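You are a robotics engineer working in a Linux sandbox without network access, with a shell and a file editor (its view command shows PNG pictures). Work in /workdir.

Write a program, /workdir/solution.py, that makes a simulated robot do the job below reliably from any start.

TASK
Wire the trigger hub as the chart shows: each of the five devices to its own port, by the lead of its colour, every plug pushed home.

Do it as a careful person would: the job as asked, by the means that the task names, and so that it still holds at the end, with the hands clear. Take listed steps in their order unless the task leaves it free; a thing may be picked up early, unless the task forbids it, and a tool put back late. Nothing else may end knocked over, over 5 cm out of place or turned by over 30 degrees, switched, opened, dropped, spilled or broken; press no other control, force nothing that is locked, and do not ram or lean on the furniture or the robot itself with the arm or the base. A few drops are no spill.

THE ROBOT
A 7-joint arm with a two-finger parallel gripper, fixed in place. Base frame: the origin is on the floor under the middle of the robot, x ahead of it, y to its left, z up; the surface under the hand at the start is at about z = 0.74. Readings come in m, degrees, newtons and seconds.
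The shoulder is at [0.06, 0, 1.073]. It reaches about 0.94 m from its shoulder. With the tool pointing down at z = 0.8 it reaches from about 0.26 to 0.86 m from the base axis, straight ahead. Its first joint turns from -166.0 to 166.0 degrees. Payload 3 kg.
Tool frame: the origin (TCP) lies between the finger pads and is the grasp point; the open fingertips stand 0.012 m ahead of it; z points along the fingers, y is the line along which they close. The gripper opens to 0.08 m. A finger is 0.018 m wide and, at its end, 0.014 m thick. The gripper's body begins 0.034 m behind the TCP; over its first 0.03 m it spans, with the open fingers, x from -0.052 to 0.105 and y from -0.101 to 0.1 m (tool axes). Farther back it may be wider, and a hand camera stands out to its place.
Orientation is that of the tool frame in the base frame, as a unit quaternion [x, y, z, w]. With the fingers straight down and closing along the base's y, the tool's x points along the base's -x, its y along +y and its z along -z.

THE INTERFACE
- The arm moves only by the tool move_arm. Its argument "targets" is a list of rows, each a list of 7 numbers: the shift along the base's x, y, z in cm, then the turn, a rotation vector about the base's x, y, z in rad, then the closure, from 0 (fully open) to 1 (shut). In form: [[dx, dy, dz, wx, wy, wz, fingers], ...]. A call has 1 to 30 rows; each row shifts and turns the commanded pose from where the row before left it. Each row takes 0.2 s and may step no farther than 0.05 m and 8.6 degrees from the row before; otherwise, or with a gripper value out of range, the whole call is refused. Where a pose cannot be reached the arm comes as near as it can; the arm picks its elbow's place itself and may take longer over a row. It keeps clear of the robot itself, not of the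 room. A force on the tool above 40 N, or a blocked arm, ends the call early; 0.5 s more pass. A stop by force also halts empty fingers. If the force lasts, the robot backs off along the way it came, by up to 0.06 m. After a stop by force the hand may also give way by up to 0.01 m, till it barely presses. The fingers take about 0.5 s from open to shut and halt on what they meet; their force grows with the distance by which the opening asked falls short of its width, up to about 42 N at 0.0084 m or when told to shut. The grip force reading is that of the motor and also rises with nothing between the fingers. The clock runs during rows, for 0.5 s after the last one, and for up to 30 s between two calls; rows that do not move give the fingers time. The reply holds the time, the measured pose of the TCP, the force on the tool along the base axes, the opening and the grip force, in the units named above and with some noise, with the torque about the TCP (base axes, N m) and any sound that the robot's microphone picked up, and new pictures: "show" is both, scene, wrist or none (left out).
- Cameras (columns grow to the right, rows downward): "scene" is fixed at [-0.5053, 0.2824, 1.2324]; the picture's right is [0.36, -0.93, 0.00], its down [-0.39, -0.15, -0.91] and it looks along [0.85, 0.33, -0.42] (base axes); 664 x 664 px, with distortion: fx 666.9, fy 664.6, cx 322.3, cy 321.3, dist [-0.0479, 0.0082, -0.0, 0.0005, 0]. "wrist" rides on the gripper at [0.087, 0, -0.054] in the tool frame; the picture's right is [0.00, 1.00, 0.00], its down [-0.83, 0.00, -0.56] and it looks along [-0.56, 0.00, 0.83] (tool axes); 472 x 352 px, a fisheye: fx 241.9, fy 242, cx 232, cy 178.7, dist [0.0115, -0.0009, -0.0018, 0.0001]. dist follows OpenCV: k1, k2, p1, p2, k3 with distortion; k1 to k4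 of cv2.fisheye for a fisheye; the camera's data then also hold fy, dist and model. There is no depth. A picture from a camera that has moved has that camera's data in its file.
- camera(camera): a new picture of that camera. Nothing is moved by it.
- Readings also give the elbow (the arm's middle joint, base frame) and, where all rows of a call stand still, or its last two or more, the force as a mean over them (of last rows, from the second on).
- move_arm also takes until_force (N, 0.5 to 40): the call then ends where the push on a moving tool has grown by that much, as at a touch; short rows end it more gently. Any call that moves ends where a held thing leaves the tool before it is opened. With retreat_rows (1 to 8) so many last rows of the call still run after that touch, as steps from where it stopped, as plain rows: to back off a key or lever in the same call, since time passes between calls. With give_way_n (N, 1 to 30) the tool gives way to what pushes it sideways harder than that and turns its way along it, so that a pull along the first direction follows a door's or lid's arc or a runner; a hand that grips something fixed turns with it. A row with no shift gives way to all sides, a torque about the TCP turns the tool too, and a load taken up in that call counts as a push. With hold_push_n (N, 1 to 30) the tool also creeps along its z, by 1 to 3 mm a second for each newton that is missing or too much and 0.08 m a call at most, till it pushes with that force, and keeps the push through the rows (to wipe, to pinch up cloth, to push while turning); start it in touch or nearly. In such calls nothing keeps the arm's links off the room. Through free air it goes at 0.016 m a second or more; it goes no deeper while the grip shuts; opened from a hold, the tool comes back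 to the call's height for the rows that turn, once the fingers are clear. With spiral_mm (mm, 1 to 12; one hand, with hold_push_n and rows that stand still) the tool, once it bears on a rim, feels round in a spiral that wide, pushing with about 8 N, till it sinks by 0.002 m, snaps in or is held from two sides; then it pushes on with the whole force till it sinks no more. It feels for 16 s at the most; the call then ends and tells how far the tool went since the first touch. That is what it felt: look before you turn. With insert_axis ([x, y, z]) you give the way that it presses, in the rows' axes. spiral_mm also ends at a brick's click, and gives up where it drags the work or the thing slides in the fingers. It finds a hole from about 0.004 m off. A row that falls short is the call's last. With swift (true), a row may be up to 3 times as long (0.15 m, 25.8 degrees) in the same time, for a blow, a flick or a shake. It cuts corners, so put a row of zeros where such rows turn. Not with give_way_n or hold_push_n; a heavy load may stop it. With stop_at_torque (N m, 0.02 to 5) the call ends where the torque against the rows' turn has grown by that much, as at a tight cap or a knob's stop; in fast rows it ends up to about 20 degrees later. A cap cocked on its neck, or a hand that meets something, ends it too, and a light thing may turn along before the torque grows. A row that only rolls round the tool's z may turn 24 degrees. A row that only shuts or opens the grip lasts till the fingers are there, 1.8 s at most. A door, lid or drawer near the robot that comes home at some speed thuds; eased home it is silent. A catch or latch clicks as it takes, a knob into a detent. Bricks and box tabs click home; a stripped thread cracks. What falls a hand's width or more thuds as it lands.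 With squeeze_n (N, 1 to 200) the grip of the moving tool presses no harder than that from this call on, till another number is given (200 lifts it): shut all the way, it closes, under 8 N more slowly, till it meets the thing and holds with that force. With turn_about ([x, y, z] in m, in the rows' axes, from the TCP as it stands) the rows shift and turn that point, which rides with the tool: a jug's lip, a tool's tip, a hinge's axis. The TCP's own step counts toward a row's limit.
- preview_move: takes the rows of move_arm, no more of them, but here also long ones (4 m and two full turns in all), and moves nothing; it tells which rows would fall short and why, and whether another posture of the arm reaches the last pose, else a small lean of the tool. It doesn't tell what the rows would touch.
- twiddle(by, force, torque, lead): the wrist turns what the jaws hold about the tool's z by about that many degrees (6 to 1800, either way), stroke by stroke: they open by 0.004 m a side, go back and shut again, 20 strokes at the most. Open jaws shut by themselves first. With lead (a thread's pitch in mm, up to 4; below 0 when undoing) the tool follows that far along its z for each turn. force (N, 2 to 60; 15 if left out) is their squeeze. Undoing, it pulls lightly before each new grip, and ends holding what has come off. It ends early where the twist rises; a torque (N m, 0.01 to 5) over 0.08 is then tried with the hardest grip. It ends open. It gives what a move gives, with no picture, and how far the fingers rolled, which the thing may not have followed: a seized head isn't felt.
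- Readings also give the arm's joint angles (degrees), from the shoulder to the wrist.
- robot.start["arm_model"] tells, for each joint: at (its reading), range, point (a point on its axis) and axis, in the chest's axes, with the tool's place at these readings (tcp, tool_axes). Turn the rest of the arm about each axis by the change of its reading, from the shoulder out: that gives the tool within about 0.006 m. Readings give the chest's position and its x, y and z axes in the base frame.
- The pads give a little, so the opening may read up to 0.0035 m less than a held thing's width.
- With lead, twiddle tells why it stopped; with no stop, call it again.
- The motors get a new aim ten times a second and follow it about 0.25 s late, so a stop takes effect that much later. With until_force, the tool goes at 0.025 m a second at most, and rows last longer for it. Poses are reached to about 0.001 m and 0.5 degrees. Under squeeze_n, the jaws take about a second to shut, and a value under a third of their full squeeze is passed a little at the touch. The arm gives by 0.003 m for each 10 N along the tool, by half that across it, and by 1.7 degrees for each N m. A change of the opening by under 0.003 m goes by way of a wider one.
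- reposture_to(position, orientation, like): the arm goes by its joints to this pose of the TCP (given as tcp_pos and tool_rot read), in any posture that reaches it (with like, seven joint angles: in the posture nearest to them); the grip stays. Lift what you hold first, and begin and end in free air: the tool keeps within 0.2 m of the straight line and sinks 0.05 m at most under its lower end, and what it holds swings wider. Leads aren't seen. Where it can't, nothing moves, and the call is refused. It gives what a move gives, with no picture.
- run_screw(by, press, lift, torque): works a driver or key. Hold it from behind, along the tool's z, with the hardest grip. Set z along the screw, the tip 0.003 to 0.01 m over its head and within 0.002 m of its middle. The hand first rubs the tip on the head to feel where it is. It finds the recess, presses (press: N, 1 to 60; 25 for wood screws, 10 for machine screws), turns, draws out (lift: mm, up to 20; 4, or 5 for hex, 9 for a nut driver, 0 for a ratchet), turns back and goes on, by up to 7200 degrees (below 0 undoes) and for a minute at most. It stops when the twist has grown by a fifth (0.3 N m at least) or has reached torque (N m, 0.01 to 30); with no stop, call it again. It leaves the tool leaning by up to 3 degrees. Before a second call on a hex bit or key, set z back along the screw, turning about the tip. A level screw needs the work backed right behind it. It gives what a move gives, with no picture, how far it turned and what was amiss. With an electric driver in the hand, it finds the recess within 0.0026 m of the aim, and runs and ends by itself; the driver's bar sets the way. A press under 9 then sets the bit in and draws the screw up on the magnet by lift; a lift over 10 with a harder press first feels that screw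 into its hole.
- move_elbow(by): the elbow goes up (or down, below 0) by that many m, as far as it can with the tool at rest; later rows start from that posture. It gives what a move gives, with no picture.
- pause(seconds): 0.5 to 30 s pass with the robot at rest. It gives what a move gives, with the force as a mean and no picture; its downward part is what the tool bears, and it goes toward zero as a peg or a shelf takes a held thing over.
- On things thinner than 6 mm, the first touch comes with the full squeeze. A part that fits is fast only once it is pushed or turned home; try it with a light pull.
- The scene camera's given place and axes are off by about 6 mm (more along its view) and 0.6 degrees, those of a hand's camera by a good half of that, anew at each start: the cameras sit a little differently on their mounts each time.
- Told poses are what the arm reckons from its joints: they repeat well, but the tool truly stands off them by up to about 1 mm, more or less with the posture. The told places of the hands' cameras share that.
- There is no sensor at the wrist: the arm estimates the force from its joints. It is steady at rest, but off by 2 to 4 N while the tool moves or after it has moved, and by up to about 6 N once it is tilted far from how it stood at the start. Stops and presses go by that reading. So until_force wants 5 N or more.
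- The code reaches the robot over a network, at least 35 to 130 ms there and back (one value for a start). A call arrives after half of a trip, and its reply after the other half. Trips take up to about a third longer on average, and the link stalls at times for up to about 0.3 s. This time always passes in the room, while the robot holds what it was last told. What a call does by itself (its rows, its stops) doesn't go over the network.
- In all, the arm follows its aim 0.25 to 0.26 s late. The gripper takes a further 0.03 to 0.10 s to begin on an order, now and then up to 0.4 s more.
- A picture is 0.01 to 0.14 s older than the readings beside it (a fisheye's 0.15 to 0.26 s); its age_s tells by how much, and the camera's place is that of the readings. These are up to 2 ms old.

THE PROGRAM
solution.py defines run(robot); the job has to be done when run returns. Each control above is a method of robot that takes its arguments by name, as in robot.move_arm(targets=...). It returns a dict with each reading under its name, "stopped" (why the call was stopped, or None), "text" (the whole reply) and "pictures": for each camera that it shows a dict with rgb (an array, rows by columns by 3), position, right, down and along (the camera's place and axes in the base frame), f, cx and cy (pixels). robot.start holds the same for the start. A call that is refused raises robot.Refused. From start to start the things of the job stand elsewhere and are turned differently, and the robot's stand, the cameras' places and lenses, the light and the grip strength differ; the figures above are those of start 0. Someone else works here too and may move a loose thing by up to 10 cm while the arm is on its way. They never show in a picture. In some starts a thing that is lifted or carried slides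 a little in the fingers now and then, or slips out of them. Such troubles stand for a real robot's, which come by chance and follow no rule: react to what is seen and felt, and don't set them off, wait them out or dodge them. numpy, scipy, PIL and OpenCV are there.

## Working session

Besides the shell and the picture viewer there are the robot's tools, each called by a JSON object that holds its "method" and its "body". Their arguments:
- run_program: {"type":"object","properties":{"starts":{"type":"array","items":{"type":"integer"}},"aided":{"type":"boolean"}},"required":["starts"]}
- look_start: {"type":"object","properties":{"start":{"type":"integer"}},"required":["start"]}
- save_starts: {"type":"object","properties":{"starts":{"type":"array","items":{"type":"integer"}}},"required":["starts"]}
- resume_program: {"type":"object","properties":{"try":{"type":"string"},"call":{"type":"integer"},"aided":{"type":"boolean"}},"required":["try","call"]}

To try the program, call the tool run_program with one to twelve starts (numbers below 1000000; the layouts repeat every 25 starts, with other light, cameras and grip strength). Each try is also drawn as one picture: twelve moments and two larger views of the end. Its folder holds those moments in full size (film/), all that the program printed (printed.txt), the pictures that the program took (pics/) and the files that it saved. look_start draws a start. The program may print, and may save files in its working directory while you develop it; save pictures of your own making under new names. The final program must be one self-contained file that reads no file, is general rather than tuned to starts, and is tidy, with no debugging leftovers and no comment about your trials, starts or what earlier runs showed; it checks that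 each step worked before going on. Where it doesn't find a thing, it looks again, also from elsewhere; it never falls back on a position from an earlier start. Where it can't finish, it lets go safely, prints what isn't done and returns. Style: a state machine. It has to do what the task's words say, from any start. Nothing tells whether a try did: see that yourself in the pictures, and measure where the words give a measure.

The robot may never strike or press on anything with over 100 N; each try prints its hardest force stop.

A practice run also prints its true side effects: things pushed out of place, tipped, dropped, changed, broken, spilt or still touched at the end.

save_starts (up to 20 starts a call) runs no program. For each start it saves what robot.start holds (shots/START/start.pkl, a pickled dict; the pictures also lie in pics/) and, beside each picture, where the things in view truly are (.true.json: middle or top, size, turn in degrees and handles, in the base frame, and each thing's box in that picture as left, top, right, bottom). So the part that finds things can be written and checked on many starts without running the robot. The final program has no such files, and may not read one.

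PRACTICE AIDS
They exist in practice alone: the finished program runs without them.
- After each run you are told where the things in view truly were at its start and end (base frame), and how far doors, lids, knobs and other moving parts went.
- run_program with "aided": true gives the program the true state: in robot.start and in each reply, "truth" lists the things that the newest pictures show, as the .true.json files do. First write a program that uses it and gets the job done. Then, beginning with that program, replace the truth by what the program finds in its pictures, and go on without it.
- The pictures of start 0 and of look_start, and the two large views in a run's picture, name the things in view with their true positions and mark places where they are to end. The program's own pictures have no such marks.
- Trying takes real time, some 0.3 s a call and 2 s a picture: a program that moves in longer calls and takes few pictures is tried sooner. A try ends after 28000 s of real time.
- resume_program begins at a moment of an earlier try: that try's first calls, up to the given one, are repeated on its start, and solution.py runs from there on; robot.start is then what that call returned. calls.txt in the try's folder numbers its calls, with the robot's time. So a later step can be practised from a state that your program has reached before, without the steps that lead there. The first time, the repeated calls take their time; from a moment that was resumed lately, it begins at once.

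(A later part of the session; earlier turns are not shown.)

```bash
cd /workdir/dev && cat build.sh && wc -l p*.py && cat p5_job.py
```

```text
#!/bin/bash
cd /workdir/dev
cat p1_view.py p2_leads.py p3_arm.py p4_plan.py p5_job.py "$@" > ../solution.py
python3 -m pyflakes ../solution.py 2>/dev/null; python3 -c "import ast;ast.parse(open('../solution.py').read())"; wc -l ../solution.py
  286 p1_view.py
  203 p2_leads.py
  210 p3_arm.py
  116 p4_plan.py
  494 p5_job.py
    9 pics.py
 1318 total


# ----------------------------------------------------------- the state machine
CARRY_HEIGHT = 0.062                # of the TCP, with a plug on its way to a port
SIGHTING_GAP = 0.095                # this far from its port a held plug, tipped down, shows against the table
MAX_EFFORT = 24                     # moves spent on one lead before it is given up
MAX_SETBACKS = 60
MAX_STEPS = 900


class Job:
    """Each state is a method that returns the next state, or None at the end."""

    def __init__(self, robot):
        self.arm = Arm(robot)
        self.row = None
        self.ports = []
        self.layout = None
        self.plugs = {}                             # colour -> its loose plugs at the last look
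        self.lanes = {}                             # colour -> the distance of its lane from the row
        self.effort = collections.Counter()
        self.tried = []                             # moves made so far
        self.move = None                            # the move under way
        self.port = None                            # the port being wired
        self.held = None                            # the held plug: its middle in the tool's axes, and its pitch
        self.home = None                            # where the held thing was picked up
        self.attempts = 0                           # at pushing the held plug in
        self.surveyed = False
        self.setbacks = 0

    def run(self):
        state = self.find_row
        for _ in range(MAX_STEPS):
            try:
                state = state()
            except (Setback, self.arm.robot.Refused) as trouble:
                print(f"{state.__name__}: {trouble}")
                self.setbacks += 1
                state = self.recover if self.setbacks < MAX_SETBACKS else None
            if state is None:
                break
        self.finish()

    # ---- helpers
    def facing(self, s, d, height, lean, turn=0):
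        """A pose that faces the row; the angles are in degrees."""
        return Pose(self.row.at(s, d, height), self.row.yaw + np.radians(turn), np.radians(lean))

    def view_from(self, pose, opening=MAX_OPENING):
        self.arm.travel(pose, opening)
        return self.arm.look()

    def ports_of(self, colour):
        return sorted((port for port in self.ports if port.colour == colour), key=lambda port: self.row.s(port.place))

    def open_ports(self, colour):
        return [port for port in self.ports_of(colour) if not port.wired]

    def sight_ports(self, view):
        for port in self.ports:
            pixel = fit_plate(view, port.colour, port.place, self.row.yaw)
            if pixel is not None:
                port.sightings.append((view, pixel))

    def calibrate(self):
        yaw, self.arm.mount = adjust(self.ports, self.row.yaw, self.arm.mount)
        self.row = Row(self.ports[2].place, yaw)

    def search_views(self):
        """The pictures at hand, then new ones all round the front of the robot."""
        yield View(self.arm.robot.start["pictures"]["scene"])
        yield self.arm.look()
        for azimuth in sorted(np.radians([90, 45, 0, -45, -90]), key=lambda a: abs(a - bearing(self.arm.place))):
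            self.arm.swing_to(Pose(at_height(0.45 * heading(azimuth), 0.26), azimuth, 0.0))
            yield self.arm.look()

    def best(self, moves):
        """The cheapest move; one like an earlier one on the same spot counts as dearer."""
        def cost(move):
            return move.cost + sum(1.5 for old in self.tried if old.kind == move.kind
                                   and np.linalg.norm(old.pose.place - move.pose.place) < 0.012)
        return min(moves, key=cost, default=None)

    def close_up(self, move, pose, opening):
        """Look at the spot of a move from a pose near it; returns the plug as it lies now, and the picture."""
        plug, view = move.plug, self.view_from(pose, opening)
        self.layout = Layout(self.row, self.layout.views + [view])
        found = plug.fitted([view], LYING)
        if found.match > 0.6 and np.linalg.norm(found.place - plug.place) < 0.012:
            return found, view
        cord = self.layout.cord(plug)
        near = cord[np.linalg.norm(cord - move.pose.place, axis=1) < 0.04]
        if move.offset < 0.05 or self.layout.sample(self.layout.mask(plug.colour), near).sum() < 3:
            raise Setback(f"the {plug.colour} lead is not where it was")
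        return plug, view

    def lower_to(self, pose, firm=10):
        """Come down to a pose at the table, the last of the way gently; tells by how much something stops it."""
        self.arm.settle(pose._replace(place=pose.place + 0.013 * UP), 0.0006)
        self.arm.shift(pose.place - self.arm.place, 0.002, until_force=firm)
        return self.arm.place[2] - pose.place[2]

    def shut_on(self, width, pose):
        """Shut the fingers lightly, and check that they have the thing and no more."""
        self.arm.grip(0.0, LIGHT_SQUEEZE)
        self.home = pose
        if not min(width, PLUG_HEIGHT) - 0.0035 < self.arm.width < width + 0.001:
            raise Setback(f"the fingers shut to {self.arm.width * 1000:.0f} mm on a thing of {width * 1000:.0f} mm")

    def carry(self, pose, height):
        """Carry the held thing at this height to above a pose, turning it only where the hand has room."""
        start = self.arm.pose._replace(place=at_height(self.arm.place, height))
        end = pose._replace(place=at_height(pose.place, height))
        outward = [p._replace(place=p.place - max(ROOM - self.row.d(p.place), 0) * heading(self.row.yaw))
                   for p in (start, end)]
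        self.arm.follow([start, *outward, end], 0.025)

    def set_down(self, pose):
        self.carry(pose, 0.055)
        self.arm.follow([pose._replace(place=pose.place + 0.014 * UP)], 0.02)
        self.arm.shift(pose.place - self.arm.place, 0.003, until_force=8)
        self.let_go()

    def let_go(self):
        self.arm.grip(min(self.arm.width + PLAY, MAX_OPENING))
        self.home = self.held = None

    # ---- finding the ports
    def find_row(self):
        for view in self.search_views():
            hub = find_hub(view)
            if hub is not None:
                self.row = Row(*hub[:2])
                self.arm.swing_to(self.facing(0, 0.19, 0.24, -10))
                view = self.arm.look()
                hub = find_hub(view)
            if hub is not None:
                self.row = Row(*hub[:2])
                self.ports = [Port(colour, True, self.row.at((index - 2) * PORT_PITCH, 0, PORT_HEIGHT))
                              for index, colour in enumerate(hub[2])]
                self.sight_ports(view)
                return self.find_devices
        print("The hub was not found.")
        return None

    def find_devices(self):
        for pose in [(0, 0.11, 0.14, -22), (0.035, 0.11, 0.08, 8, -40), (-0.035, 0.11, 0.08, 8, 40)]:
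            self.arm.follow([self.facing(*pose)])
            self.sight_ports(self.arm.look())
        self.calibrate()
        views, places = [], {}
        for s in (0.23, -0.24, -0.36, -0.15, 0.15, 0.36):
            views.append(self.view_from(self.facing(s, 0.13, 0.14, 12)))
            places = {colour: find_device(views, colour, self.ports[2].place, self.row.yaw) for colour in COLOURS}
            if len(views) > 1 and all(place is not None for place in places.values()):
                break
        devices = [Port(colour, False, place) for colour, place in places.items() if place is not None]
        self.ports += devices
        for view in views:
            self.sight_ports(view)
        return self.measure_ports

    def measure_ports(self):
        """Look at each port from where the hand will stand when it wires that port."""
        ports = sorted(self.ports, key=lambda port: self.row.s(port.place))
        self.arm.travel(self.facing(self.row.s(ports[0].place), 0.08, 0.08, 25), MAX_OPENING)
        for port in ports:
            for aside, d in ((0, 0.055), (0.01, 0.075), (-0.01, 0.1)):
                self.arm.follow([self.facing(self.row.s(port.place) + aside, d, 0.055, 25)])
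                seen = len(port.sightings)
                self.sight_ports(self.arm.look())
                if len(port.sightings) > seen:
                    break
        self.calibrate()
        self.surveyed = True
        return self.look

    # ---- deciding
    def look(self):
        """Map the leads from above, with more views where a plug is missing."""
        side = 0.18 if self.row.s(self.arm.place) > 0 else -0.18
        views = []
        for s, d, height in [(side, 0.205, 0.25), (-side, 0.205, 0.25), (0, 0.13, 0.2), (0.33, 0.24, 0.2),
                             (-0.33, 0.24, 0.2)]:
            views.append(self.view_from(self.facing(s, d, height, -17), 0.0))
            if self.arm.width > 0.0015:
                self.home = self.facing(s, d, 0.025, 0)
                raise Setback("a lead is caught in the fingers")
            if len(views) > 1:
                self.layout = Layout(self.row, views)
                self.find_plugs()
                if all(len(self.plugs[colour]) >= len(self.open_ports(colour)) for colour in self.pending()):
                    break
        self.arm.straighten()
        doubtful = [port for port in self.ports if self.is_doubtful(port)]
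        if doubtful:
            self.inspect(doubtful)
            self.find_plugs()
        return self.choose

    def is_doubtful(self, port):
        """Whether a port was worked on since it was last seen, or the loose plugs do not agree with its state."""
        plugs = self.plugs[port.colour]
        at_odds = len(plugs) != len(self.open_ports(port.colour)) or any(self.layout.may_sit_in(p, port) for p in plugs)
        return not port.checked or (at_odds and self.effort[port.colour] < MAX_EFFORT)

    def find_plugs(self):
        self.plugs = {colour: self.layout.plugs(colour, [port for port in self.ports_of(colour) if port.wired])
                      for colour in COLOURS}

    def pending(self):
        return [colour for colour in COLOURS
                if len(self.ports_of(colour)) == 2 and self.open_ports(colour) and self.effort[colour] < MAX_EFFORT]

    def depth(self, colour):
        return np.mean([self.row.d(plug.place) for plug in self.plugs[colour]])

    def choose(self):
        """Finish a lead that is begun; else lay out the waiting leads; else begin the one nearest the row."""
        for port in self.ports:
            if port.wired and not port.done and self.effort[port.colour] < MAX_EFFORT:
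                self.port = port
                self.effort[port.colour] += 1
                return self.press_home
        pending = [colour for colour in self.pending() if self.plugs[colour]]
        if not pending:
            return self.verify
        begun = [colour for colour in pending if len(self.open_ports(colour)) == 1]
        self.move = None if begun else self.parking_move()
        if self.move is None and not begun and self.waiting():
            return self.assign_lane
        if self.move is None:
            colour = min(begun or pending, key=self.depth)
            self.port, plugs = self.open_ports(colour)[0], self.plugs[colour]
            self.move = self.wiring_move(max(plugs, key=lambda plug: plug.match) if begun else plugs[0])
        else:
            colour = self.move.plug.colour
        self.effort[colour] += 1
        if self.move is None:
            return self.look
        self.tried.append(self.move)
        return {"sweep": self.sweep, "wire": self.pick}.get(self.move.kind, self.relay)

    def waiting(self):
        """The loose leads that have no lane yet, from the robot toward the row."""
        colours = [colour for colour in self.pending() if len(self.plugs[colour]) == 2 and colour not in self.lanes]
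        return sorted(colours, key=self.depth, reverse=True)

    def assign_lane(self):
        """Give the next lane to the outermost lead that lies under no other, so that no two get hooked together."""
        waiting = self.waiting()
        colour = next((colour for colour in waiting if not self.lies_under_another(colour)), waiting[0])
        self.lanes[colour] = LANES[len(self.lanes)]
        return self.choose

    def lies_under_another(self, colour):
        for other in [other for other in self.pending() if other != colour and other not in self.lanes]:
            for place in self.layout.meetings(colour, other):
                pose = self.facing(self.row.s(place), np.clip(self.row.d(place), 0.07, 0.3), 0.08, 0)
                if Layout(self.row, [self.view_from(pose, 0.0)]).is_cut(colour, other, place):
                    return True
        return False

    def parking_move(self):
        """The next move that brings a lead into its lane, if one is not there."""
        for colour in self.lanes:
            if colour in self.pending() and len(self.plugs[colour]) == 2 and self.effort[colour] < 8:
                newest = colour == list(self.lanes)[-1] and not any(port.wired for port in self.ports)
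                move = self.best(self.lane_moves(colour, 0.015 if newest else max(self.lanes[colour] - 0.2, 0.04)))
                if move is not None:
                    return move
        return None

    def lane_moves(self, colour, tolerance):
        """Moves for the plugs of a lead that lie nearer to the row than its lane."""
        row, lane, plugs = self.row, self.lanes[colour], self.plugs[colour]
        left = np.clip(row.s(self.ports_of(colour)[0].place) + np.sqrt((LEAD_SPAN - 0.02) ** 2 - lane ** 2), 0.08, 0.31)
        moves = []
        for plug, other, side, s in zip(plugs, plugs[::-1], (-1, 1), (left - LEAD_SPAN, left)):
            if row.d(plug.place) > lane - tolerance and (tolerance > 0.02 or row.d(plug.place) < lane + 0.025):
                continue
            if abs(row.d(other.place) - lane) < 0.025:
                s = np.clip(row.s(other.place) + side * (LEAD_SPAN + 0.015), -0.4, 0.36)
            trailing = side * (s - row.s(plug.place)) < 0
            options = carry_moves(self.layout, plug, row.at(s, lane), row.yaw + side * np.pi / 2)
            moves += [move._replace(cost=move.cost + 0.4 * trailing) for move in options + sweep_moves(self.layout, plug)]
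        return moves

    def wiring_move(self, plug):
        """Take the plug for its port if the hand has room there; else first bring it to where it has."""
        pose = wiring_grip(self.layout, plug, *grip_for(self.port, self.row.yaw))
        moves = [] if pose is None else [Move(-2.0, "wire", plug, 0.0, pose, None)]
        wired = [port.place for port in self.ports_of(plug.colour) if port.wired]
        anchors = wired + [other.place for other in self.plugs[plug.colour] if other is not plug] + [self.port.place]
        moves += carry_moves(self.layout, plug, *clear_spot(self.layout, plug, anchors[0], bool(wired)))
        return self.best(moves + sweep_moves(self.layout, plug))

    # ---- laying out
    def sweep(self):
        """Push a lead out from the row with the shut fingers."""
        arm, move = self.arm, self.move
        s = self.row.s(move.pose.place)
        plug, _ = self.close_up(move, self.facing(s, max(self.row.d(move.pose.place), 0.06), 0.085, 15), 0.0)
        move = min(sweep_moves(self.layout, plug), key=lambda m: abs(m.offset - move.offset), default=None)
        if move is None:
            raise Setback("there is no room for the fingers behind the lead")
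        down = tool_axes(self.row.yaw, LEAN)[:, 2]
        arm.follow([move.pose._replace(place=move.pose.place - 0.06 * down)])
        arm.settle(move.pose._replace(place=move.pose.place - 0.016 * down), 0.0006)
        arm.shift(move.pose.place - arm.place, 0.002, until_force=8)
        if arm.place[2] > move.pose.place[2] + 0.003:
            raise Setback("the fingers came down on something")
        arm.shift(at_height(move.goal.place, arm.height) - arm.place, 0.005, until_force=15)
        arm.shift(0.006 * heading(self.row.yaw) + 0.005 * UP, 0.008)
        return self.look

    def relay(self):
        """Take a lead by its plug or its cord, and lay it down elsewhere."""
        move = self.move
        width = CORD if move.kind == "cord" else plug_width(move.plug.colour)
        opening = width + PLAY + 0.004 * (move.kind == "cord")
        plug, _ = self.close_up(move, move.pose._replace(place=at_height(move.pose.place, 0.07)), opening)
        flip = np.pi * (abs(wrap(move.pose.yaw - move.plug.yaw)) > np.pi / 2)
        goal_yaw = move.goal.yaw - flip
        options = carry_moves(self.layout, plug, move.goal.place + move.offset * heading(goal_yaw), goal_yaw)
        move = min([m for m in options if m.kind == move.kind and abs(wrap(m.pose.yaw - move.pose.yaw)) < 0.6],
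                   key=lambda m: m.cost + 30 * abs(m.offset - move.offset), default=None)
        if move is None:
            raise Setback("there is no room for the fingers beside the lead")
        if self.lower_to(move.pose) > 0.003:
            raise Setback("the fingers came down on something")
        self.shut_on(width, move.pose)
        on_edge = self.arm.width < width - 0.0035
        self.set_down(move.goal)
        return self.topple if on_edge else self.look

    def topple(self):
        """Push over the flat plug that stands on its narrow side between the open fingers."""
        arm = self.arm
        arm.follow([Pose(at_height(arm.place, touch_height(0) + 0.0145), arm.pose.yaw, 0.0)], 0.01)
        sideways = leftward(arm.pose.yaw)
        arm.shift(0.02 * sideways * np.copysign(1, sideways @ heading(self.row.yaw)), 0.004)
        return self.look

    # ---- wiring
    def pick(self):
        """Take a plug, straight and level, in the grip in which it goes into its port."""
        arm, plug, grip = self.arm, self.move.plug, grip_for(self.port, self.row.yaw)
        width = plug_width(plug.colour)
        plug, above = self.close_up(self.move, Pose(at_height(plug.place, 0.07), plug.yaw, 0.0), width + PLAY)
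        pose = wiring_grip(self.layout, plug, *grip)
        if pose is None:
            raise Setback("there is no room for the fingers beside the plug")
        arm.follow([pose._replace(place=at_height(pose.place, 0.045))])
        plug = plug.fitted([above, arm.look()], RESTING)
        if plug.match < 0.6 or plug.place[2] > TABLE_Z + PLUG_HEIGHT / 2 + 0.003:
            raise Setback("the plug does not lie flat on the table")
        pose = wiring_grip(self.layout, plug, *grip) or pose
        if self.lower_to(pose) > 0.0015:
            raise Setback("the fingers came down on something")
        self.shut_on(width, pose)
        if arm.width < width - 0.0035:
            self.let_go()
            return self.topple
        arm.grip(0.0, FULL_SQUEEZE)
        self.take(Plug(plug.colour, at_height(plug.place, PLUG_HEIGHT / 2), plug.yaw), centred=True)
        self.attempts = 0
        self.carry(self.tip_pose(SIGHTING_GAP)._replace(lean=0.0), CARRY_HEIGHT)
        return self.aim

    def take(self, plug, centred=False):
        """Note how a plug sits in the fingers."""
        middle = self.arm.axes.T @ (plug.place - self.arm.place)
        self.held = middle * [1, not centred, 1], plug.pitch - self.arm.pose.lean

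    def held_plug(self):
        (middle, pitch), pose = self.held, self.arm.pose
        return Plug(self.port.colour, pose.place + self.arm.axes @ middle, pose.yaw, pose.lean + pitch)

    def tip_pose(self, gap, height=None):
        """The pose that holds the plug level in line with its port, the tip `gap` short of the port's face."""
        middle, pitch = self.held
        goal = self.port.place - (gap + TIP[self.port.colour] + BODY / 2) * heading(self.row.yaw)
        place = goal - tool_axes(self.row.yaw, -pitch) @ middle
        return Pose(place if height is None else at_height(place, height), self.row.yaw, -pitch)

    def gap(self):
        """How far the held plug's body is from the port's face."""
        return self.row.d(self.held_plug().tip) - self.row.d(self.port.place) + TIP[self.port.colour]

    def aim(self):
        """See how the plug sits in the fingers now, and set its tip before the port."""
        arm = self.arm
        arm.follow([self.tip_pose(SIGHTING_GAP, CARRY_HEIGHT)._replace(lean=0.0)])
        view, expected = arm.look(), self.held_plug()
        plug, slid = (expected.fitted([view], slack) for slack in (HELD, SLID))
        if plug.match < 0.65 or not -0.11 < slid.pitch - expected.pitch < 0.05:
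            plug = slid
        if plug.match < 0.6 or not LEAN - 0.06 < arm.pose.lean - plug.pitch < LEAN + 0.2:
            raise Setback("the plug has slid in the fingers")
        self.take(plug)
        arm.follow([self.tip_pose(gap, CARRY_HEIGHT - 0.004) for gap in (0.06, 0.02)] + [self.tip_pose(0.005)], 0.02)
        arm.settle(self.tip_pose(0.005), 0.0003)
        return self.insert

    def insert(self):
        """Push the plug in till it snaps home, feeling round for the socket if the tip lands on its rim."""
        arm, way = self.arm, heading(self.row.yaw)
        arm.snapped = False
        self.attempts += 1
        arm.shift((self.gap() + 0.007) * way, 0.0012, until_force=18)
        if not arm.snapped and arm.reading["stopped"]:
            if self.gap() > TIP[self.port.colour] - 0.005 and not self.port.wired:
                arm.send([arm.row()] * 5, hold_push_n=20, spiral_mm=4, insert_axis=way.tolist())
            else:
                arm.shift(0.008 * way, 0.001, until_force=25)
        if arm.snapped or self.port.wired or self.gap() < TIP[self.port.colour] - 0.005:
            return self.release
        if self.attempts > 2:
            raise Setback(f"the plug did not go into {self.port}")
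        arm.follow([arm.pose._replace(place=arm.place - 0.018 * way), self.tip_pose(SIGHTING_GAP, CARRY_HEIGHT)], 0.015)
        return self.aim

    def release(self):
        arm, port = self.arm, self.port
        port.firm, port.wired, port.checked = arm.snapped or port.wired, True, False
        arm.shift(-0.002 * heading(self.row.yaw), 0.002)
        self.let_go()
        arm.shift(-0.045 * arm.axes[:, 2], 0.02)
        return self.look

    def press_home(self):
        """Take hold of a plug that stands out of its port, to push it home."""
        arm, port, (back, lean) = self.arm, self.port, GRIPS[-1]
        plug = Plug(port.colour, port.place - (port.gap + BODY / 2) * heading(self.row.yaw), self.row.yaw)
        pose = Pose(plug.place + (BODY / 2 - back) * heading(plug.yaw) + 0.008 * UP, plug.yaw, lean + 0.05)
        arm.travel(pose._replace(place=pose.place - 0.04 * tool_axes(pose.yaw, pose.lean)[:, 2]),
                   plug_width(port.colour) + PLAY)
        if self.lower_to(pose) > 0.003:
            raise Setback("the fingers came down on something")
        self.shut_on(plug_width(port.colour), None)
        arm.grip(0.0, FULL_SQUEEZE)
        self.take(plug)
        return self.insert

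    # ---- checking
    def inspect(self, ports):
        """Look along the row to see whether each of these ports holds its plug, and how far that stands out."""
        for port in sorted(ports, key=lambda port: self.row.s(port.place)):
            for short in (0.03, -0.02) if port.wired else (0.03,):
                poses = [self.facing(self.row.s(port.place) - side * short, 0.04, HOVER, 25, side * 90) for side in (1, -1)]
                pose = min(poses, key=lambda pose: (not in_reach(pose), abs(wrist_turn(pose.place, pose.yaw))))
                port.wired, port.gap = seating(self.view_from(pose, 0.0), port, self.row.yaw)
                port.checked = True
                if port.wired:
                    break

    def verify(self):
        self.inspect(self.ports)
        loose = any(port.wired and not port.done and self.effort[port.colour] < MAX_EFFORT for port in self.ports)
        self.effort.update(self.pending())
        return self.look if self.pending() or loose else None

    def recover(self):
        """Lay down or let go of what the hand holds, and get clear."""
        if not self.ports:
            return self.find_row
        arm, home = self.arm, self.home
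        self.home = None
        if home is not None and arm.width > 0.001 and arm.place[2] > home.place[2] + 0.005:
            if self.row.d(arm.place) < 0.06:
                arm.shift(-0.025 * heading(self.row.yaw), 0.005)
            self.set_down(home._replace(place=home.place + 0.001 * UP))
        elif arm.opening == 0.0:
            self.let_go()
        arm.shift(-0.04 * arm.axes[:, 2], 0.02)
        arm.withdraw(self.facing(0, 0.205, 0.25, -17))
        return self.look if self.surveyed else self.find_row

    def finish(self):
        arm = self.arm
        try:
            if self.home is not None:
                self.recover()
            if self.row is not None:
                arm.travel(self.facing(0, 0.2, 0.25, 0), MAX_OPENING)
        except (Setback, arm.robot.Refused) as trouble:
            print(f"finish: {trouble}")
        undone = [colour for colour in COLOURS if sum(port.done for port in self.ports if port.colour == colour) < 2]
        print("Not wired at both ends: " + ", ".join(undone) if undone else "All five devices are wired to the hub.")


def run(robot):
    Job(robot).run()
```

```bash
cd /workdir/dev && cat p3_arm.py p4_plan.py
```

```text
# --------------------------------------------------------------------- the arm
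SHOULDER = np.array([0.06, 0.0, 1.073])
WRIST = (0.207, 0.088)              # the wrist's middle lies so far behind the TCP, and so far off the tool's axis
STRETCH = 0.717                     # the farthest that it gets from the shoulder
MAX_OPENING = 0.08
FULL_SQUEEZE = 200                  # lifts the limit on the grip's force
LIGHT_SQUEEZE = 12                  # enough to carry a lead, too little to jam one that gets under a finger
HOVER = 0.145                       # with its TCP this high over the table the hand clears every device
HAND = np.vstack([box_corners((-0.022, 0.022), (-0.102, 0.102), (-0.034, -0.10)),      # body
                  box_corners([-0.054], (-0.04, 0.04), (-0.04, -0.09)),                # housing on its front
                  box_corners([0.102], (-0.018, 0.018), (-0.044, -0.07))])             # camera
OVER_THE_MAST = [(55, -55, 65, 130, 45, 80, 100), (55, -55, 65, 50, 45, 80, 100),       # joint angles: off it, up,
                 (45, -25, 0, 50, 0, 75, 0), (45, -10, 0, 130, 0, 60, 0)]               # over it, down in front

Pose = collections.namedtuple("Pose", "place yaw lean")


class Setback(Exception):
    """A step did not work out; the state machine recovers and looks again."""


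def tool_axes(yaw, lean):
    """Fingers down, the camera behind them as seen along `yaw`, the hand leaning back by `lean`."""
    return Rotation.from_euler("ZY", [yaw, -lean]).as_matrix() @ np.diag([-1.0, 1.0, -1.0])


def bearing(place):
    return np.arctan2(place[1] - SHOULDER[1], place[0] - SHOULDER[0])


def wrist_turn(place, yaw):
    """How far the last joint stands from the middle of its range."""
    return wrap(yaw - bearing(place) - np.pi / 4)


def wrist_yaw(place, yaw):
    """The yaw, unwrapped so that it runs over the range of the last joint."""
    return bearing(place) + np.pi / 4 + wrist_turn(place, yaw)


def in_reach(pose):
    """Whether a pose is neither too far off for the arm nor too near its base."""
    along = tool_axes(pose.yaw, pose.lean)[:, 2]
    wrist = pose.place - WRIST[0] * along - SHOULDER
    stretch = np.hypot(wrist @ along, np.linalg.norm(np.cross(wrist, along)) - WRIST[1])
    return stretch < STRETCH and np.hypot(*wrist[:2]) > 0.265 and abs(wrist_turn(pose.place, pose.yaw)) < 2.55


def touch_height(lean):
    """The TCP's height over the table when the fingertips touch it."""
    return 0.0126 * np.cos(lean) + 0.009 * abs(np.sin(lean))


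def at_height(place, height):
    return np.array([place[0], place[1], TABLE_Z + height])


def off_base(place):
    """The nearest place that leaves the arm room to rise."""
    outward = (place - SHOULDER) * [1, 1, 0]
    return place + outward * max(0.34 / np.linalg.norm(outward) - 1, 0)


class Arm:
    def __init__(self, robot):
        self.robot = robot
        self.reading = robot.start
        self.opening = MAX_OPENING
        self.mount = np.zeros(6)
        self.snapped = False

    @property
    def place(self):
        return np.array(self.reading["tcp_pos"], float)

    @property
    def axes(self):
        return Rotation.from_quat(self.reading["tool_rot"]).as_matrix()

    @property
    def angles(self):
        """The hand's yaw, lean and sideways roll."""
        yaw, pitch, roll = Rotation.from_matrix(self.axes @ np.diag([-1.0, 1.0, -1.0])).as_euler("ZYX")
        return np.array([wrist_yaw(self.place, yaw), -pitch, roll])

    @property
    def pose(self):
        return Pose(self.place, *self.angles[:2])

    @property
    def height(self):
        return self.place[2] - TABLE_Z

    @property
    def width(self):
        return self.reading["grip_width"]

    def row(self, shift=(0, 0, 0), turn=(0, 0, 0)):
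        return [float(v) for v in (*np.multiply(shift, 100), *turn, 1 - self.opening / MAX_OPENING)]

    def send(self, rows, **options):
        """Run the rows; tells whether they ran to their end."""
        for first in range(0, len(rows), 30):
            self.reading = self.robot.move_arm(targets=rows[first:first + 30], **options)
            self.snapped |= any(line.startswith("heard") and "snap" in line for line in self.reading["text"].split("\n"))
            if self.reading["stopped"] or "out of reach" in self.reading["text"]:
                return False
        return True

    def route(self, poses, step, turn_step=0.13):
        """For each pose, the rows that lead on to it."""
        place, angles, legs = self.place, self.angles, []
        for goal, yaw, lean in poses:
            goal_angles = np.array([wrist_yaw(goal, yaw), lean, 0.0])
            count = int(max(np.linalg.norm(goal - place) / step, np.linalg.norm(goal_angles - angles) / turn_step)) + 1
            turns = Rotation.from_euler("ZYX", np.linspace(angles, goal_angles, count + 1) * [1, -1, 1])
            legs.append([self.row((goal - place) / count, turn) for turn in (turns[1:] * turns[:-1].inv()).as_rotvec()])
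            place, angles = goal, goal_angles
        return legs

    def drive(self, rows, goal):
        self.send(rows)
        if self.reading["stopped"]:
            raise Setback("the arm was stopped: " + self.reading["stopped"])
        if np.linalg.norm(goal.place - self.place) > 0.008:
            raise Setback("the arm fell short of its goal")

    def follow(self, poses, step=0.045):
        self.drive(sum(self.route(poses, step), []), poses[-1])

    def travel(self, pose, opening):
        """Go to a pose by way of the height at which nothing is in the way; the fingers are set up there."""
        poses = [self.pose._replace(place=at_height(self.place, max(self.height, 0.035)))]
        poses += [end._replace(place=at_height(off_base(end.place), max(end.place[2] - TABLE_Z, HOVER)))
                  for end in (self.pose, pose)]
        rise = sum(self.route(poses[:2], 0.045), [])
        self.opening = opening
        self.drive(rise + sum(self.route(poses + [pose], 0.045)[2:], []), pose)

    def by_joints(self, place, axes, like):
        self.reading = self.robot.reposture_to(position=place.tolist(), like=[float(angle) for angle in like],
                                               orientation=Rotation.from_matrix(axes).as_quat().tolist())

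    def reposture(self, pose):
        """Go to a pose in free air by the joints, with the elbow over the line from the shoulder to the hand."""
        azimuth = np.degrees(bearing(pose.place))
        like = [azimuth, 10, 0, 115, 0, 65, azimuth - np.degrees(wrist_yaw(pose.place, pose.yaw))]
        self.by_joints(pose.place, tool_axes(pose.yaw, pose.lean), like)

    def tool_at(self, joints):
        """The tool's place and axes at these joint angles."""
        model = self.robot.start["arm_model"]
        place, axes = np.array(model["tcp"]), np.array(model["tool_axes"]).T
        for point, axis, angle in reversed(list(zip(model["point"], model["axis"], joints - np.array(model["at"])))):
            turn = Rotation.from_rotvec(np.radians(angle) * np.array(axis)).as_matrix()
            place, axes = turn @ (place - point) + point, turn @ axes
        return place + self.reading["chest position"], axes

    def swing_to(self, pose):
        """Go to a pose in free air by the joints; a forearm that is caught behind the robot's mast is freed first."""
        try:
            self.reposture(pose)
        except self.robot.Refused:
            if bearing(self.place) < np.radians(100):
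                raise
            self.shift(np.array([-0.04, 0.025, 0.0]), 0.01)
            route = [self.reading["joint angles"], *OVER_THE_MAST]
            for first, last in zip(route, route[1:]):
                for joints in np.linspace(first, last, 4)[1:]:
                    self.by_joints(*self.tool_at(joints), joints)
            self.reposture(pose)

    def straighten(self):
        """Take up the usual posture again if the elbow has strayed."""
        if abs(self.reading["joint angles"][2]) > 25:
            self.reposture(self.pose)

    def withdraw(self, pose):
        """Rise and go to a pose in free air, also from a posture in which the wrist can turn no farther."""
        for place in (at_height(off_base(self.place), max(self.height, HOVER)), pose.place):
            self.shift(place - self.place, 0.03)
            if self.height < HOVER - 0.02:
                return
        self.reposture(pose)

    def settle(self, pose, within=0.0004):
        """Go to a nearby pose, and take out what is left of the error."""
        for _ in range(4):
            distance = np.linalg.norm(pose.place - self.place)
            angle = Rotation.from_matrix(tool_axes(pose.yaw, pose.lean) @ self.axes.T).magnitude()
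            if distance < within and angle < 0.007:
                return
            self.follow([pose], 0.02)
        if distance > 0.002 or angle > 0.03:
            raise Setback("the arm did not reach its pose")

    def shift(self, vector, step, **options):
        count = int(np.linalg.norm(vector) / step) + 1
        return self.send([self.row(np.asarray(vector) / count)] * count, **options)

    def grip(self, opening, squeeze=FULL_SQUEEZE):
        self.opening = opening
        self.send([self.row()] * 2, squeeze_n=squeeze)

    def look(self):
        """A hand-camera picture, taken with the arm at rest."""
        self.send([self.row()], show="wrist")
        return View(self.reading["pictures"]["wrist"], self.mount, self.reading)


# -------------------------------------------------------------------- planning
LEAN = np.radians(25)               # leaning back so, the hand keeps off the devices while it works at their feet
ROOM = 0.125                        # this far from the row the hand may turn freely
PLAY = 0.008                        # by this much the fingers open wider than what they take
LANES = (0.345, 0.305, 0.265, 0.225, 0.155)      # where the leads wait, out of the way of the wired ones
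GRIPS = ((0.021, LEAN), (0.025, np.radians(28)), (0.027, np.radians(30)))      # a plug is held so far behind its
#                                   front and with such a lean; the later grips reach farther

Move = collections.namedtuple("Move", "cost kind plug offset pose goal")


def hand_is_clear(row, pose):
    """Whether the hand keeps off the devices, off the plugs in their ports, and over the mapped part of the table."""
    corners = pose.place + HAND @ tool_axes(pose.yaw, pose.lean).T
    off_row = row.d(corners) > np.where(corners[:, 2] > TABLE_Z + 0.043, 0.008, 0.048)
    return (off_row & (row.s(corners) > MAP_S[0])).all()


def crowding(layout, colour, place, yaw, half_width):
    """How many square mm of other leads, and of other plugs, lie in a strip that the fingers need."""
    along, across = np.meshgrid(np.arange(-0.0105, 0.011, CELL), np.arange(-half_width, half_width, CELL))
    points = place + along[..., None] * heading(yaw) + across[..., None] * leftward(yaw)
    plugs = sum(thick for other, thick in layout.thick.items() if other != colour)
    return layout.sample(layout.others(colour), points).sum(), layout.sample(plugs, points).sum()


def finger_span(width):
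    """Half the width of the strip that the open fingers cover round a thing."""
    return (width + PLAY) / 2 + 0.015


def carry_moves(layout, plug, goal, goal_yaw):
    """The ways to take a plug, or its cord, and lay the plug down at the goal."""
    cord = layout.cord(plug)
    holds = [(abs(offset) * 20, offset, plug.place - offset * heading(plug.yaw), plug.yaw, plug_width(plug.colour))
             for offset in (0.0, -0.007, 0.007)]
    own = cv2.dilate(layout.mask(plug.colour), disc(1))
    for index in 3 + np.flatnonzero(layout.sample(own, cord[3:-2]) > 0.5):
        offset, way = BODY / 2 + index * CORD_STEP, cord[index - 2] - cord[index + 2]
        holds.append((0.8 + 10 * offset, offset, cord[index], np.arctan2(way[1], way[0]), CORD + 0.004))
    moves = []
    for cost, offset, place, yaw, width in holds:
        leads, plugs = crowding(layout, plug.colour, place, yaw, finger_span(width))
        on_cord = offset > BODY / 2
        between, _ = crowding(layout, plug.colour, place, yaw, (width + PLAY) / 2)
        if plugs > 5 or (on_cord and leads > 5):
            continue
        height = touch_height(0) + (0.0003 if on_cord else 0.003 if leads > 5 else 0.001)
        for flip in (0, np.pi):
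            pose = Pose(at_height(place, height), yaw + flip, 0.0)
            end = Pose(at_height(goal - offset * heading(goal_yaw), height + 0.001), goal_yaw + flip, 0.0)
            turns = [wrist_turn(p.place, p.yaw) for p in (pose, end)]
            if abs(turns[1] - turns[0]) < np.pi and all(in_reach(p) and hand_is_clear(layout.row, p) for p in (pose, end)):
                total = cost + min(leads, 100) / 300 + between / 25 + max(np.abs(turns)) / 50
                moves.append(Move(total, "cord" if on_cord else "plug", plug, offset, pose, end))
    return moves


def sweep_moves(layout, plug):
    """The ways to set the shut fingers down between the row and a lead, and push the lead out from the row."""
    row, cord = layout.row, layout.cord(plug)
    body = plug.world(box_corners(np.linspace(-BODY / 2, BODY / 2 + TIP[plug.colour], 6),
                                  np.array([-0.5, 0.5]) * plug_width(plug.colour), [0]))
    overhang = 0.0075 if plug.colour in FLAT else 0.003      # of the leaning fingers, at the plug's height
    own = np.vstack([body + overhang * heading(row.yaw), cord + CORD / 2 * heading(row.yaw)])
    spots = [(1.0, 0.0, plug.place)]
    spots += [(1.5 + 10 * index * CORD_STEP, BODY / 2 + index * CORD_STEP, cord[index]) for index in range(2, len(cord))]
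    moves = []
    for cost, offset, spot in spots:
        s = row.s(spot)
        if row.d(spot) > ROOM - 0.005:
            continue
        nearest = row.d(own[np.abs(row.s(own) - s) < 0.018]).min()
        for d in np.arange(nearest - 0.006, 0.0215, -0.002):
            if crowding(layout, plug.colour, row.at(s, d - 0.005), row.yaw, 0.016)[0] < 3:
                pose, end = (Pose(row.at(s, v, touch_height(LEAN) + 0.0012), row.yaw, LEAN) for v in (d, ROOM + 0.01))
                if in_reach(pose) and hand_is_clear(row, end):
                    moves.append(Move(cost + 20 * (nearest - d - 0.006), "sweep", plug, offset, pose, end))
                    break
    return moves


def wiring_grip(layout, plug, back, lean):
    """The pose in which to take a plug for its port, `back` behind its front; None if the hand has no room."""
    place = at_height(plug.place + (BODY / 2 - back) * heading(plug.yaw), touch_height(lean) + 0.0005)
    pose = Pose(place, plug.yaw, lean)
    leads, _ = crowding(layout, plug.colour, place, plug.yaw, finger_span(plug_width(plug.colour)))
    return pose if leads < 8 and hand_is_clear(layout.row, pose) and in_reach(pose) else None


def grip_for(port, yaw):
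    """The first of the grips in which the arm can push a plug home in this port."""
    for back, lean in GRIPS:
        place = port.place - (back - 0.004) * heading(yaw) + (touch_height(lean) - PLUG_HEIGHT / 2) * UP
        if in_reach(Pose(place, yaw, lean)):
            break
    return back, lean


def clear_spot(layout, plug, anchor, anchored):
    """A place and yaw where a plug can be taken for its port, while its other end stays at the anchor."""
    row = layout.row
    room = cv2.distanceTransform(1 - layout.others(plug.colour), cv2.DIST_L2, 5) * CELL
    spots = row.at(*np.meshgrid(np.arange(-0.38, 0.37, 0.01), np.arange(0.14, 0.33, 0.01))).reshape(-1, 3)
    ways = spots - at_height(anchor, 0)
    slack = LEAD_SPAN - (0.02 if anchored else 0.0) - np.linalg.norm(ways, axis=1)
    if anchored:
        ways += 0.07 * heading(row.yaw)
    yaws = np.arctan2(ways[:, 1], ways[:, 0])
    distance = np.linalg.norm(spots - plug.place, axis=1)
    turn = np.abs([wrist_turn(spot, yaw) for spot, yaw in zip(spots, yaws)])
    cost = (distance + (distance < 0.025) + 2 * np.abs(slack) + anchored * (slack < 0)
            + 20 * np.maximum(0.042 - layout.sample(room, spots), 0) + np.maximum(turn - 2.0, 0))
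    return spots[cost.argmin()], yaws[cost.argmin()]
```

```bash
cd /workdir/dev && cat p1_view.py
```

```text
import collections
import itertools

import cv2
import numpy as np
from scipy import ndimage
from scipy.optimize import least_squares
from scipy.spatial.transform import Rotation
from scipy.special import expit

# ------------------------------------------------------------------ the things
TABLE_Z = 0.74
PORT_HEIGHT = 0.0315                # a socket's middle over the table
PORT_PITCH = 0.042                  # between the hub's ports
PLATE = (0.030, 0.026)              # the coloured plate round a socket
HUES = {"red": 1, "yellow": 46, "green": 137, "blue": 221, "purple": 267}
COLOURS = list(HUES)
SOCKET = {"red": (0.0066, 0.0066), "yellow": (0.0046, 0.0046), "green": (0.0066, 0.0066),
          "blue": (0.0130, 0.0088), "purple": (0.0130, 0.0054)}
FLAT = ("blue", "purple")           # box-shaped plugs; the others are round
UP = np.array([0.0, 0.0, 1.0])


def heading(angle):
    return np.array([np.cos(angle), np.sin(angle), 0.0])


def leftward(angle):
    return np.array([-np.sin(angle), np.cos(angle), 0.0])


def wrap(angle):
    return (angle + np.pi) % (2 * np.pi) - np.pi


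def box_corners(*spans):
    return np.array(list(itertools.product(*spans)), float)


def disc(radius):
    return cv2.getStructuringElement(cv2.MORPH_ELLIPSE, (2 * radius + 1, 2 * radius + 1))


# -------------------------------------------------------------------- pictures
class View:
    """A picture with its camera; `mount` corrects the camera's told pose."""

    def __init__(self, picture, mount=None, reading=None):
        u, _, vt = np.linalg.svd(np.array([picture[k] for k in ("right", "down", "along")], float))
        self.told_axes = u @ vt
        self.told_place = np.array(picture["position"], float)
        self.focal = np.array([picture["f"], picture.get("fy", picture["f"])], float)
        self.centre = np.array([picture["cx"], picture["cy"]], float)
        self.dist = np.array(picture.get("dist", np.zeros(5)), float)
        self.fisheye = picture.get("model") == "fisheye"
        self.remount(np.zeros(6) if mount is None else mount)
        self._balance(np.asarray(picture["rgb"], np.float32))
        self.hand = np.zeros(self.label.shape, np.uint8)
        if reading is not None:
            self._mark_hand(reading)

    def remount(self, mount):
        self.axes = Rotation.from_rotvec(mount[3:]).as_matrix() @ self.told_axes
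        self.place = self.told_place + mount[:3] @ self.told_axes

    def _balance(self, rgb):
        """Scale the picture so that the table is a neutral 1, and label its colours."""
        sample = rgb[::4, ::4].reshape(-1, 3)
        table = np.median(sample[sample.mean(1) >= np.median(sample.mean(1))], 0)
        self.rgb = rgb / np.maximum(table, 1).astype(np.float32)
        hue, saturation, value = cv2.split(cv2.cvtColor(cv2.GaussianBlur(self.rgb, (0, 0), 0.6), cv2.COLOR_RGB2HSV))
        self.chroma = saturation * value
        self.label = np.full(hue.shape, -1, np.int8)
        vivid = (saturation > 0.22) & (self.chroma > 0.085)
        for index, colour in enumerate(COLOURS):
            strength = saturation * (vivid & (np.abs((hue - HUES[colour] + 180) % 360 - 180) < 19))
            self.label[strength > 0.5 * cv2.dilate(strength, disc(2))] = index

    def _mark_hand(self, reading):
        """Mark the pixels that the robot's own fingers and hand hide."""
        tcp, axes = np.array(reading["tcp_pos"]), Rotation.from_quat(reading["tool_rot"]).as_matrix()
        half = reading["grip_width"] / 2
        parts = [box_corners((-0.02, 0.02), (y, y + 0.05), (-0.042, -0.035)) for y in np.arange(-0.1, 0.1, 0.05)]
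        for side in (1, -1):
            pad = box_corners((-0.009, 0.009), (half, half + 0.014), (-0.008, 0.012))
            root = box_corners((-0.011, 0.011), (half + 0.012, half + 0.028), (-0.036, -0.022))
            parts += [pad * [1, side, 1], np.vstack([pad[pad[:, 2] < 0], root]) * [1, side, 1]]
        for part in parts:
            outline = cv2.convexHull(np.rint(self.project(tcp + part @ axes.T)).astype(np.int32))
            cv2.fillConvexPoly(self.hand, outline, 1)

    def mask(self, colour):
        return self.label == COLOURS.index(colour)

    def edge_distance(self, colour):
        """Each pixel's distance from the edge of the colour, below 0 inside it."""
        mask = self.mask(colour).astype(np.uint8)
        inner, outer = (cv2.distanceTransform(m, cv2.DIST_L2, 5) for m in (mask, 1 - mask))
        return cv2.GaussianBlur(np.where(mask, 0.5 - inner, np.minimum(outer, 50) - 0.5), (0, 0), 0.7)

    def project(self, points):
        x, y, z = np.moveaxis((np.asarray(points, float) - self.place) @ self.axes.T, -1, 0)
        if self.fisheye:
            radius = np.hypot(x, y) + 1e-12
            angle = np.arctan2(radius, z)
            scale = angle * self._radial(angle ** 2) / radius
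        else:
            z = np.maximum(z, 1e-3)
            scale = self._radial((x * x + y * y) / z ** 2) / z
        return np.stack([x * scale, y * scale], -1) * self.focal + self.centre

    def _radial(self, square):
        k = self.dist[:4] if self.fisheye else self.dist[:2]
        return 1 + square * np.polyval(k[::-1], square)

    def rays(self, pixels):
        flat = (np.asarray(pixels, float) - self.centre) / self.focal
        bent = np.linalg.norm(flat, axis=-1, keepdims=True) + 1e-12
        true = bent
        for _ in range(5):
            true = bent / self._radial(true ** 2)
        angle = true if self.fisheye else np.arctan(true)
        return np.concatenate([flat / bent * np.sin(angle), np.cos(angle)], -1) @ self.axes

    def on_plane(self, pixels, point, normal):
        rays = self.rays(pixels)
        return self.place + rays * (((point - self.place) @ normal) / (rays @ normal))[..., None]

    def grain(self, points):
        """How much of the table a pixel covers at these points."""
        return np.sum((points - self.place) ** 2, -1) / (self.place[2] - TABLE_Z) / self.focal[0]

    def inside(self, pixels, margin=2):
        """Whether the pixels lie in the usable part of the picture."""
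        height, width = self.label.shape
        x, y = np.moveaxis(pixels, -1, 0)
        good = (x > margin) & (y > margin) & (x < width - 1 - margin) & (y < height - 1 - margin)
        if self.fisheye:
            good &= np.hypot(x - width / 2, y - height / 2) < 0.52 * width - margin
        return good

    def sample(self, layer, points, outside=0):
        """What a layer of the picture holds where the points show."""
        pixels = self.project(points)
        seen = self.inside(pixels)
        x, y = np.moveaxis(np.where(seen[..., None], np.rint(pixels), 0).astype(int), -1, 0)
        return np.where(seen, layer[y, x], outside)


# ----------------------------------------------------------------------- ports
def plate_points(centre, yaw, across, upward):
    """Points of a port's face; `yaw` is the way in which a plug goes in."""
    across, upward = np.meshgrid(across, upward)
    return centre[..., None, :] + across.reshape(-1, 1) * leftward(yaw) + upward.reshape(-1, 1) * UP


def plate_score(view, colour, centre, yaw):
    """Near 1 where the colour fills a plate at this place, with a dark housing round it."""
    strength = view.chroma * view.mask(colour)
    inner = view.sample(strength, plate_points(centre, yaw, np.linspace(-0.012, 0.012, 4), [-0.01, -0.007, 0.007, 0.01]))
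    beside = plate_points(centre, yaw, [-0.0195, 0.0195], [-0.008, 0, 0.008])
    outer = np.concatenate([beside, plate_points(centre, yaw, [-0.01, 0, 0.01], [-0.019, 0.019])], -2)
    contrast = 1 - view.sample(strength, outer).mean(-1) / (inner.mean(-1) + 1e-6)
    dark = (view.sample(view.rgb.min(2), beside, 1) < 0.55).mean(-1)
    return (inner > 0.5 * inner.max(-1, keepdims=True)).mean(-1) * np.clip(1.5 * contrast, 0, 1) * (0.5 + 0.5 * dark)


def find_hub(view):
    """The hub as (middle port, yaw, colours from the right to the left), or None."""
    level = np.array([0, 0, TABLE_Z + PORT_HEIGHT])
    spots = []
    for colour in COLOURS:
        _, _, stats, centres = cv2.connectedComponentsWithStats(view.mask(colour).astype(np.uint8))
        for pixel in centres[1:][stats[1:, cv2.CC_STAT_AREA] >= 12]:
            if view.rays(pixel)[2] < -0.05:
                spots.append((colour, view.on_plane(pixel, level, UP)))
    best, best_score = None, 0.5
    for (first_colour, first), (last_colour, last) in itertools.combinations(spots, 2):
        if first_colour == last_colour or abs(np.linalg.norm(last - first) / (4 * PORT_PITCH) - 1) > 0.15:
            continue
        yaw = np.arctan2(first[0] - last[0], last[1] - first[1])
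        places = np.linspace(first, last, 5)
        if heading(yaw) @ (first - view.place) < 0:
            yaw, places = wrap(yaw + np.pi), places[::-1]
        scores = np.array([plate_score(view, c, places, yaw) for c in COLOURS]).T
        order = scores.argmax(1)
        if len(set(order)) == 5 and scores.max(1).mean() > best_score:
            best, best_score = (places[2], yaw, [COLOURS[i] for i in order]), scores.max(1).mean()
    return best


def fit_plate(view, colour, centre, yaw):
    """The pixel of a socket's middle, from a fit of plate and socket; None unless it is in clear view."""
    corners = view.project(plate_points(centre, yaw, [-0.024, 0.024], [-0.022, 0.022]))
    rim = view.project(plate_points(centre, yaw, [-0.016, 0.016], [-0.014, 0.014]))
    if not view.inside(rim).all() or view.sample(view.hand, plate_points(
            centre, yaw, np.linspace(-0.017, 0.017, 5), np.linspace(-0.014, 0.014, 5))).any():
        return None
    low = np.maximum(corners.min(0), 0).astype(int)
    high = np.minimum(corners.max(0), np.array(view.label.shape[::-1]) - 1).astype(int)
    pixels = np.stack(np.meshgrid(np.arange(low[0], high[0] + 1), np.arange(low[1], high[1] + 1)), -1).reshape(-1, 2)
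    face = np.array([leftward(yaw), UP])
    spots = (view.on_plane(pixels, centre, heading(yaw)) - centre) @ face.T
    rgb = view.rgb[pixels[:, 1], pixels[:, 0]]
    blur = 0.55 * np.array(PLATE) / [np.linalg.norm(rim[1] - rim[0]), np.linalg.norm(rim[2] - rim[0])]
    half_plate, half_socket = np.array(PLATE) / 2, np.array(SOCKET[colour]) / 2

    def misfit(shift, near):
        offset = np.abs(spots[near] - shift)
        plate = expit((half_plate - offset) / blur).prod(1)
        if colour in FLAT:
            socket, ring = (expit((half_socket + grow - offset) / blur).prod(1) for grow in (0, 0.0008))
        else:
            radius = np.linalg.norm(offset, axis=1)
            socket, ring = (expit((half_socket[0] + grow - radius) / blur.mean()) for grow in (0, 0.0008))
        slope = spots[near] * 50 * plate[:, None]
        basis = np.column_stack([np.ones(len(plate)), plate, socket, ring, slope])
        return (basis @ np.linalg.lstsq(basis, rgb[near], rcond=None)[0] - rgb[near]).ravel()

    shift = np.zeros(2)
    for _ in range(2):
        near = (np.abs(spots - shift) < half_plate + [0.003, 0.0018]).all(1)
        if near.sum() < 100:
            return None
        fit = least_squares(misfit, shift, args=(near,), x_scale=0.001, diff_step=None, max_nfev=12)
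        shift = fit.x
    unexplained = np.mean(fit.fun ** 2) / rgb[near].var(0).mean()
    found = centre + shift @ face
    if unexplained > 0.35 or plate_score(view, colour, found, yaw) < 0.55:
        return None
    return view.project(found)


def find_device(views, colour, hub, yaw):
    """Where a plate of this colour stands in line with the hub, or None."""
    sideways = np.arange(0.125, 0.6, 0.002)
    along, depth = np.meshgrid(np.r_[-sideways, sideways], np.arange(-0.021, 0.022, 0.003))
    places = hub + along.reshape(-1, 1) * leftward(yaw) + depth.reshape(-1, 1) * heading(yaw)
    scores = np.max([plate_score(view, colour, places, yaw) for view in views], 0) - 4 * np.abs(depth.ravel())
    best = places[scores.argmax()]
    close = (scores > scores.max() - 0.1) & (np.linalg.norm(places - best, axis=1) < 0.012)
    return places[close].mean(0) if scores.max() > 0.55 else None


class Port:
    def __init__(self, colour, on_hub, place):
        self.colour, self.on_hub, self.place = colour, on_hub, place
        self.sightings = []
        self.wired = False
        self.gap = 0.0                  # how far its plug is seen to stand out
        self.firm = False               # its plug snapped in, or was pressed a second time
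        self.checked = True             # it was seen since it was last worked on

    @property
    def done(self):
        return self.wired and self.firm and self.checked and not self.gap

    def __str__(self):
        return f"the {self.colour} port of the {'hub' if self.on_hub else 'device'}"


def adjust(ports, yaw, mount):
    """Fit the ports' places and the hand camera's mount to all sightings; returns the row's yaw and the mount."""
    views = {id(view): view for port in ports for view, _ in port.sightings}
    hub = [port for port in ports if port.on_hub]
    devices = [port for port in ports if not port.on_hub]
    steps = (np.arange(5) - 2)[:, None] * PORT_PITCH

    def places(x):
        return np.vstack([x[7:10] + steps * leftward(x[6]), x[10:].reshape(-1, 3)])

    def misfit(x):
        for view in views.values():
            view.remount(x[:6])
        seen = [view.project(place) - pixel for port, place in zip(hub + devices, places(x))
                for view, pixel in port.sightings]
        level = (places(x)[:, 2] - TABLE_Z - PORT_HEIGHT) / 0.0005
        in_line = (places(x)[5:] - x[7:10]) @ heading(x[6]) / 0.004
        return np.concatenate(seen + [level, in_line, x[:3] / 0.005, x[3:6] / 0.007, 20 * (x[7:] - guess[7:])])

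    guess = np.concatenate([mount, [yaw], hub[2].place] + [port.place for port in devices])
    x = least_squares(misfit, guess, loss="soft_l1", f_scale=1.0, x_scale=0.001, max_nfev=30).x
    misfit(x)
    for port, place in zip(hub + devices, places(x)):
        port.place = place
    return x[6], x[:6]
```

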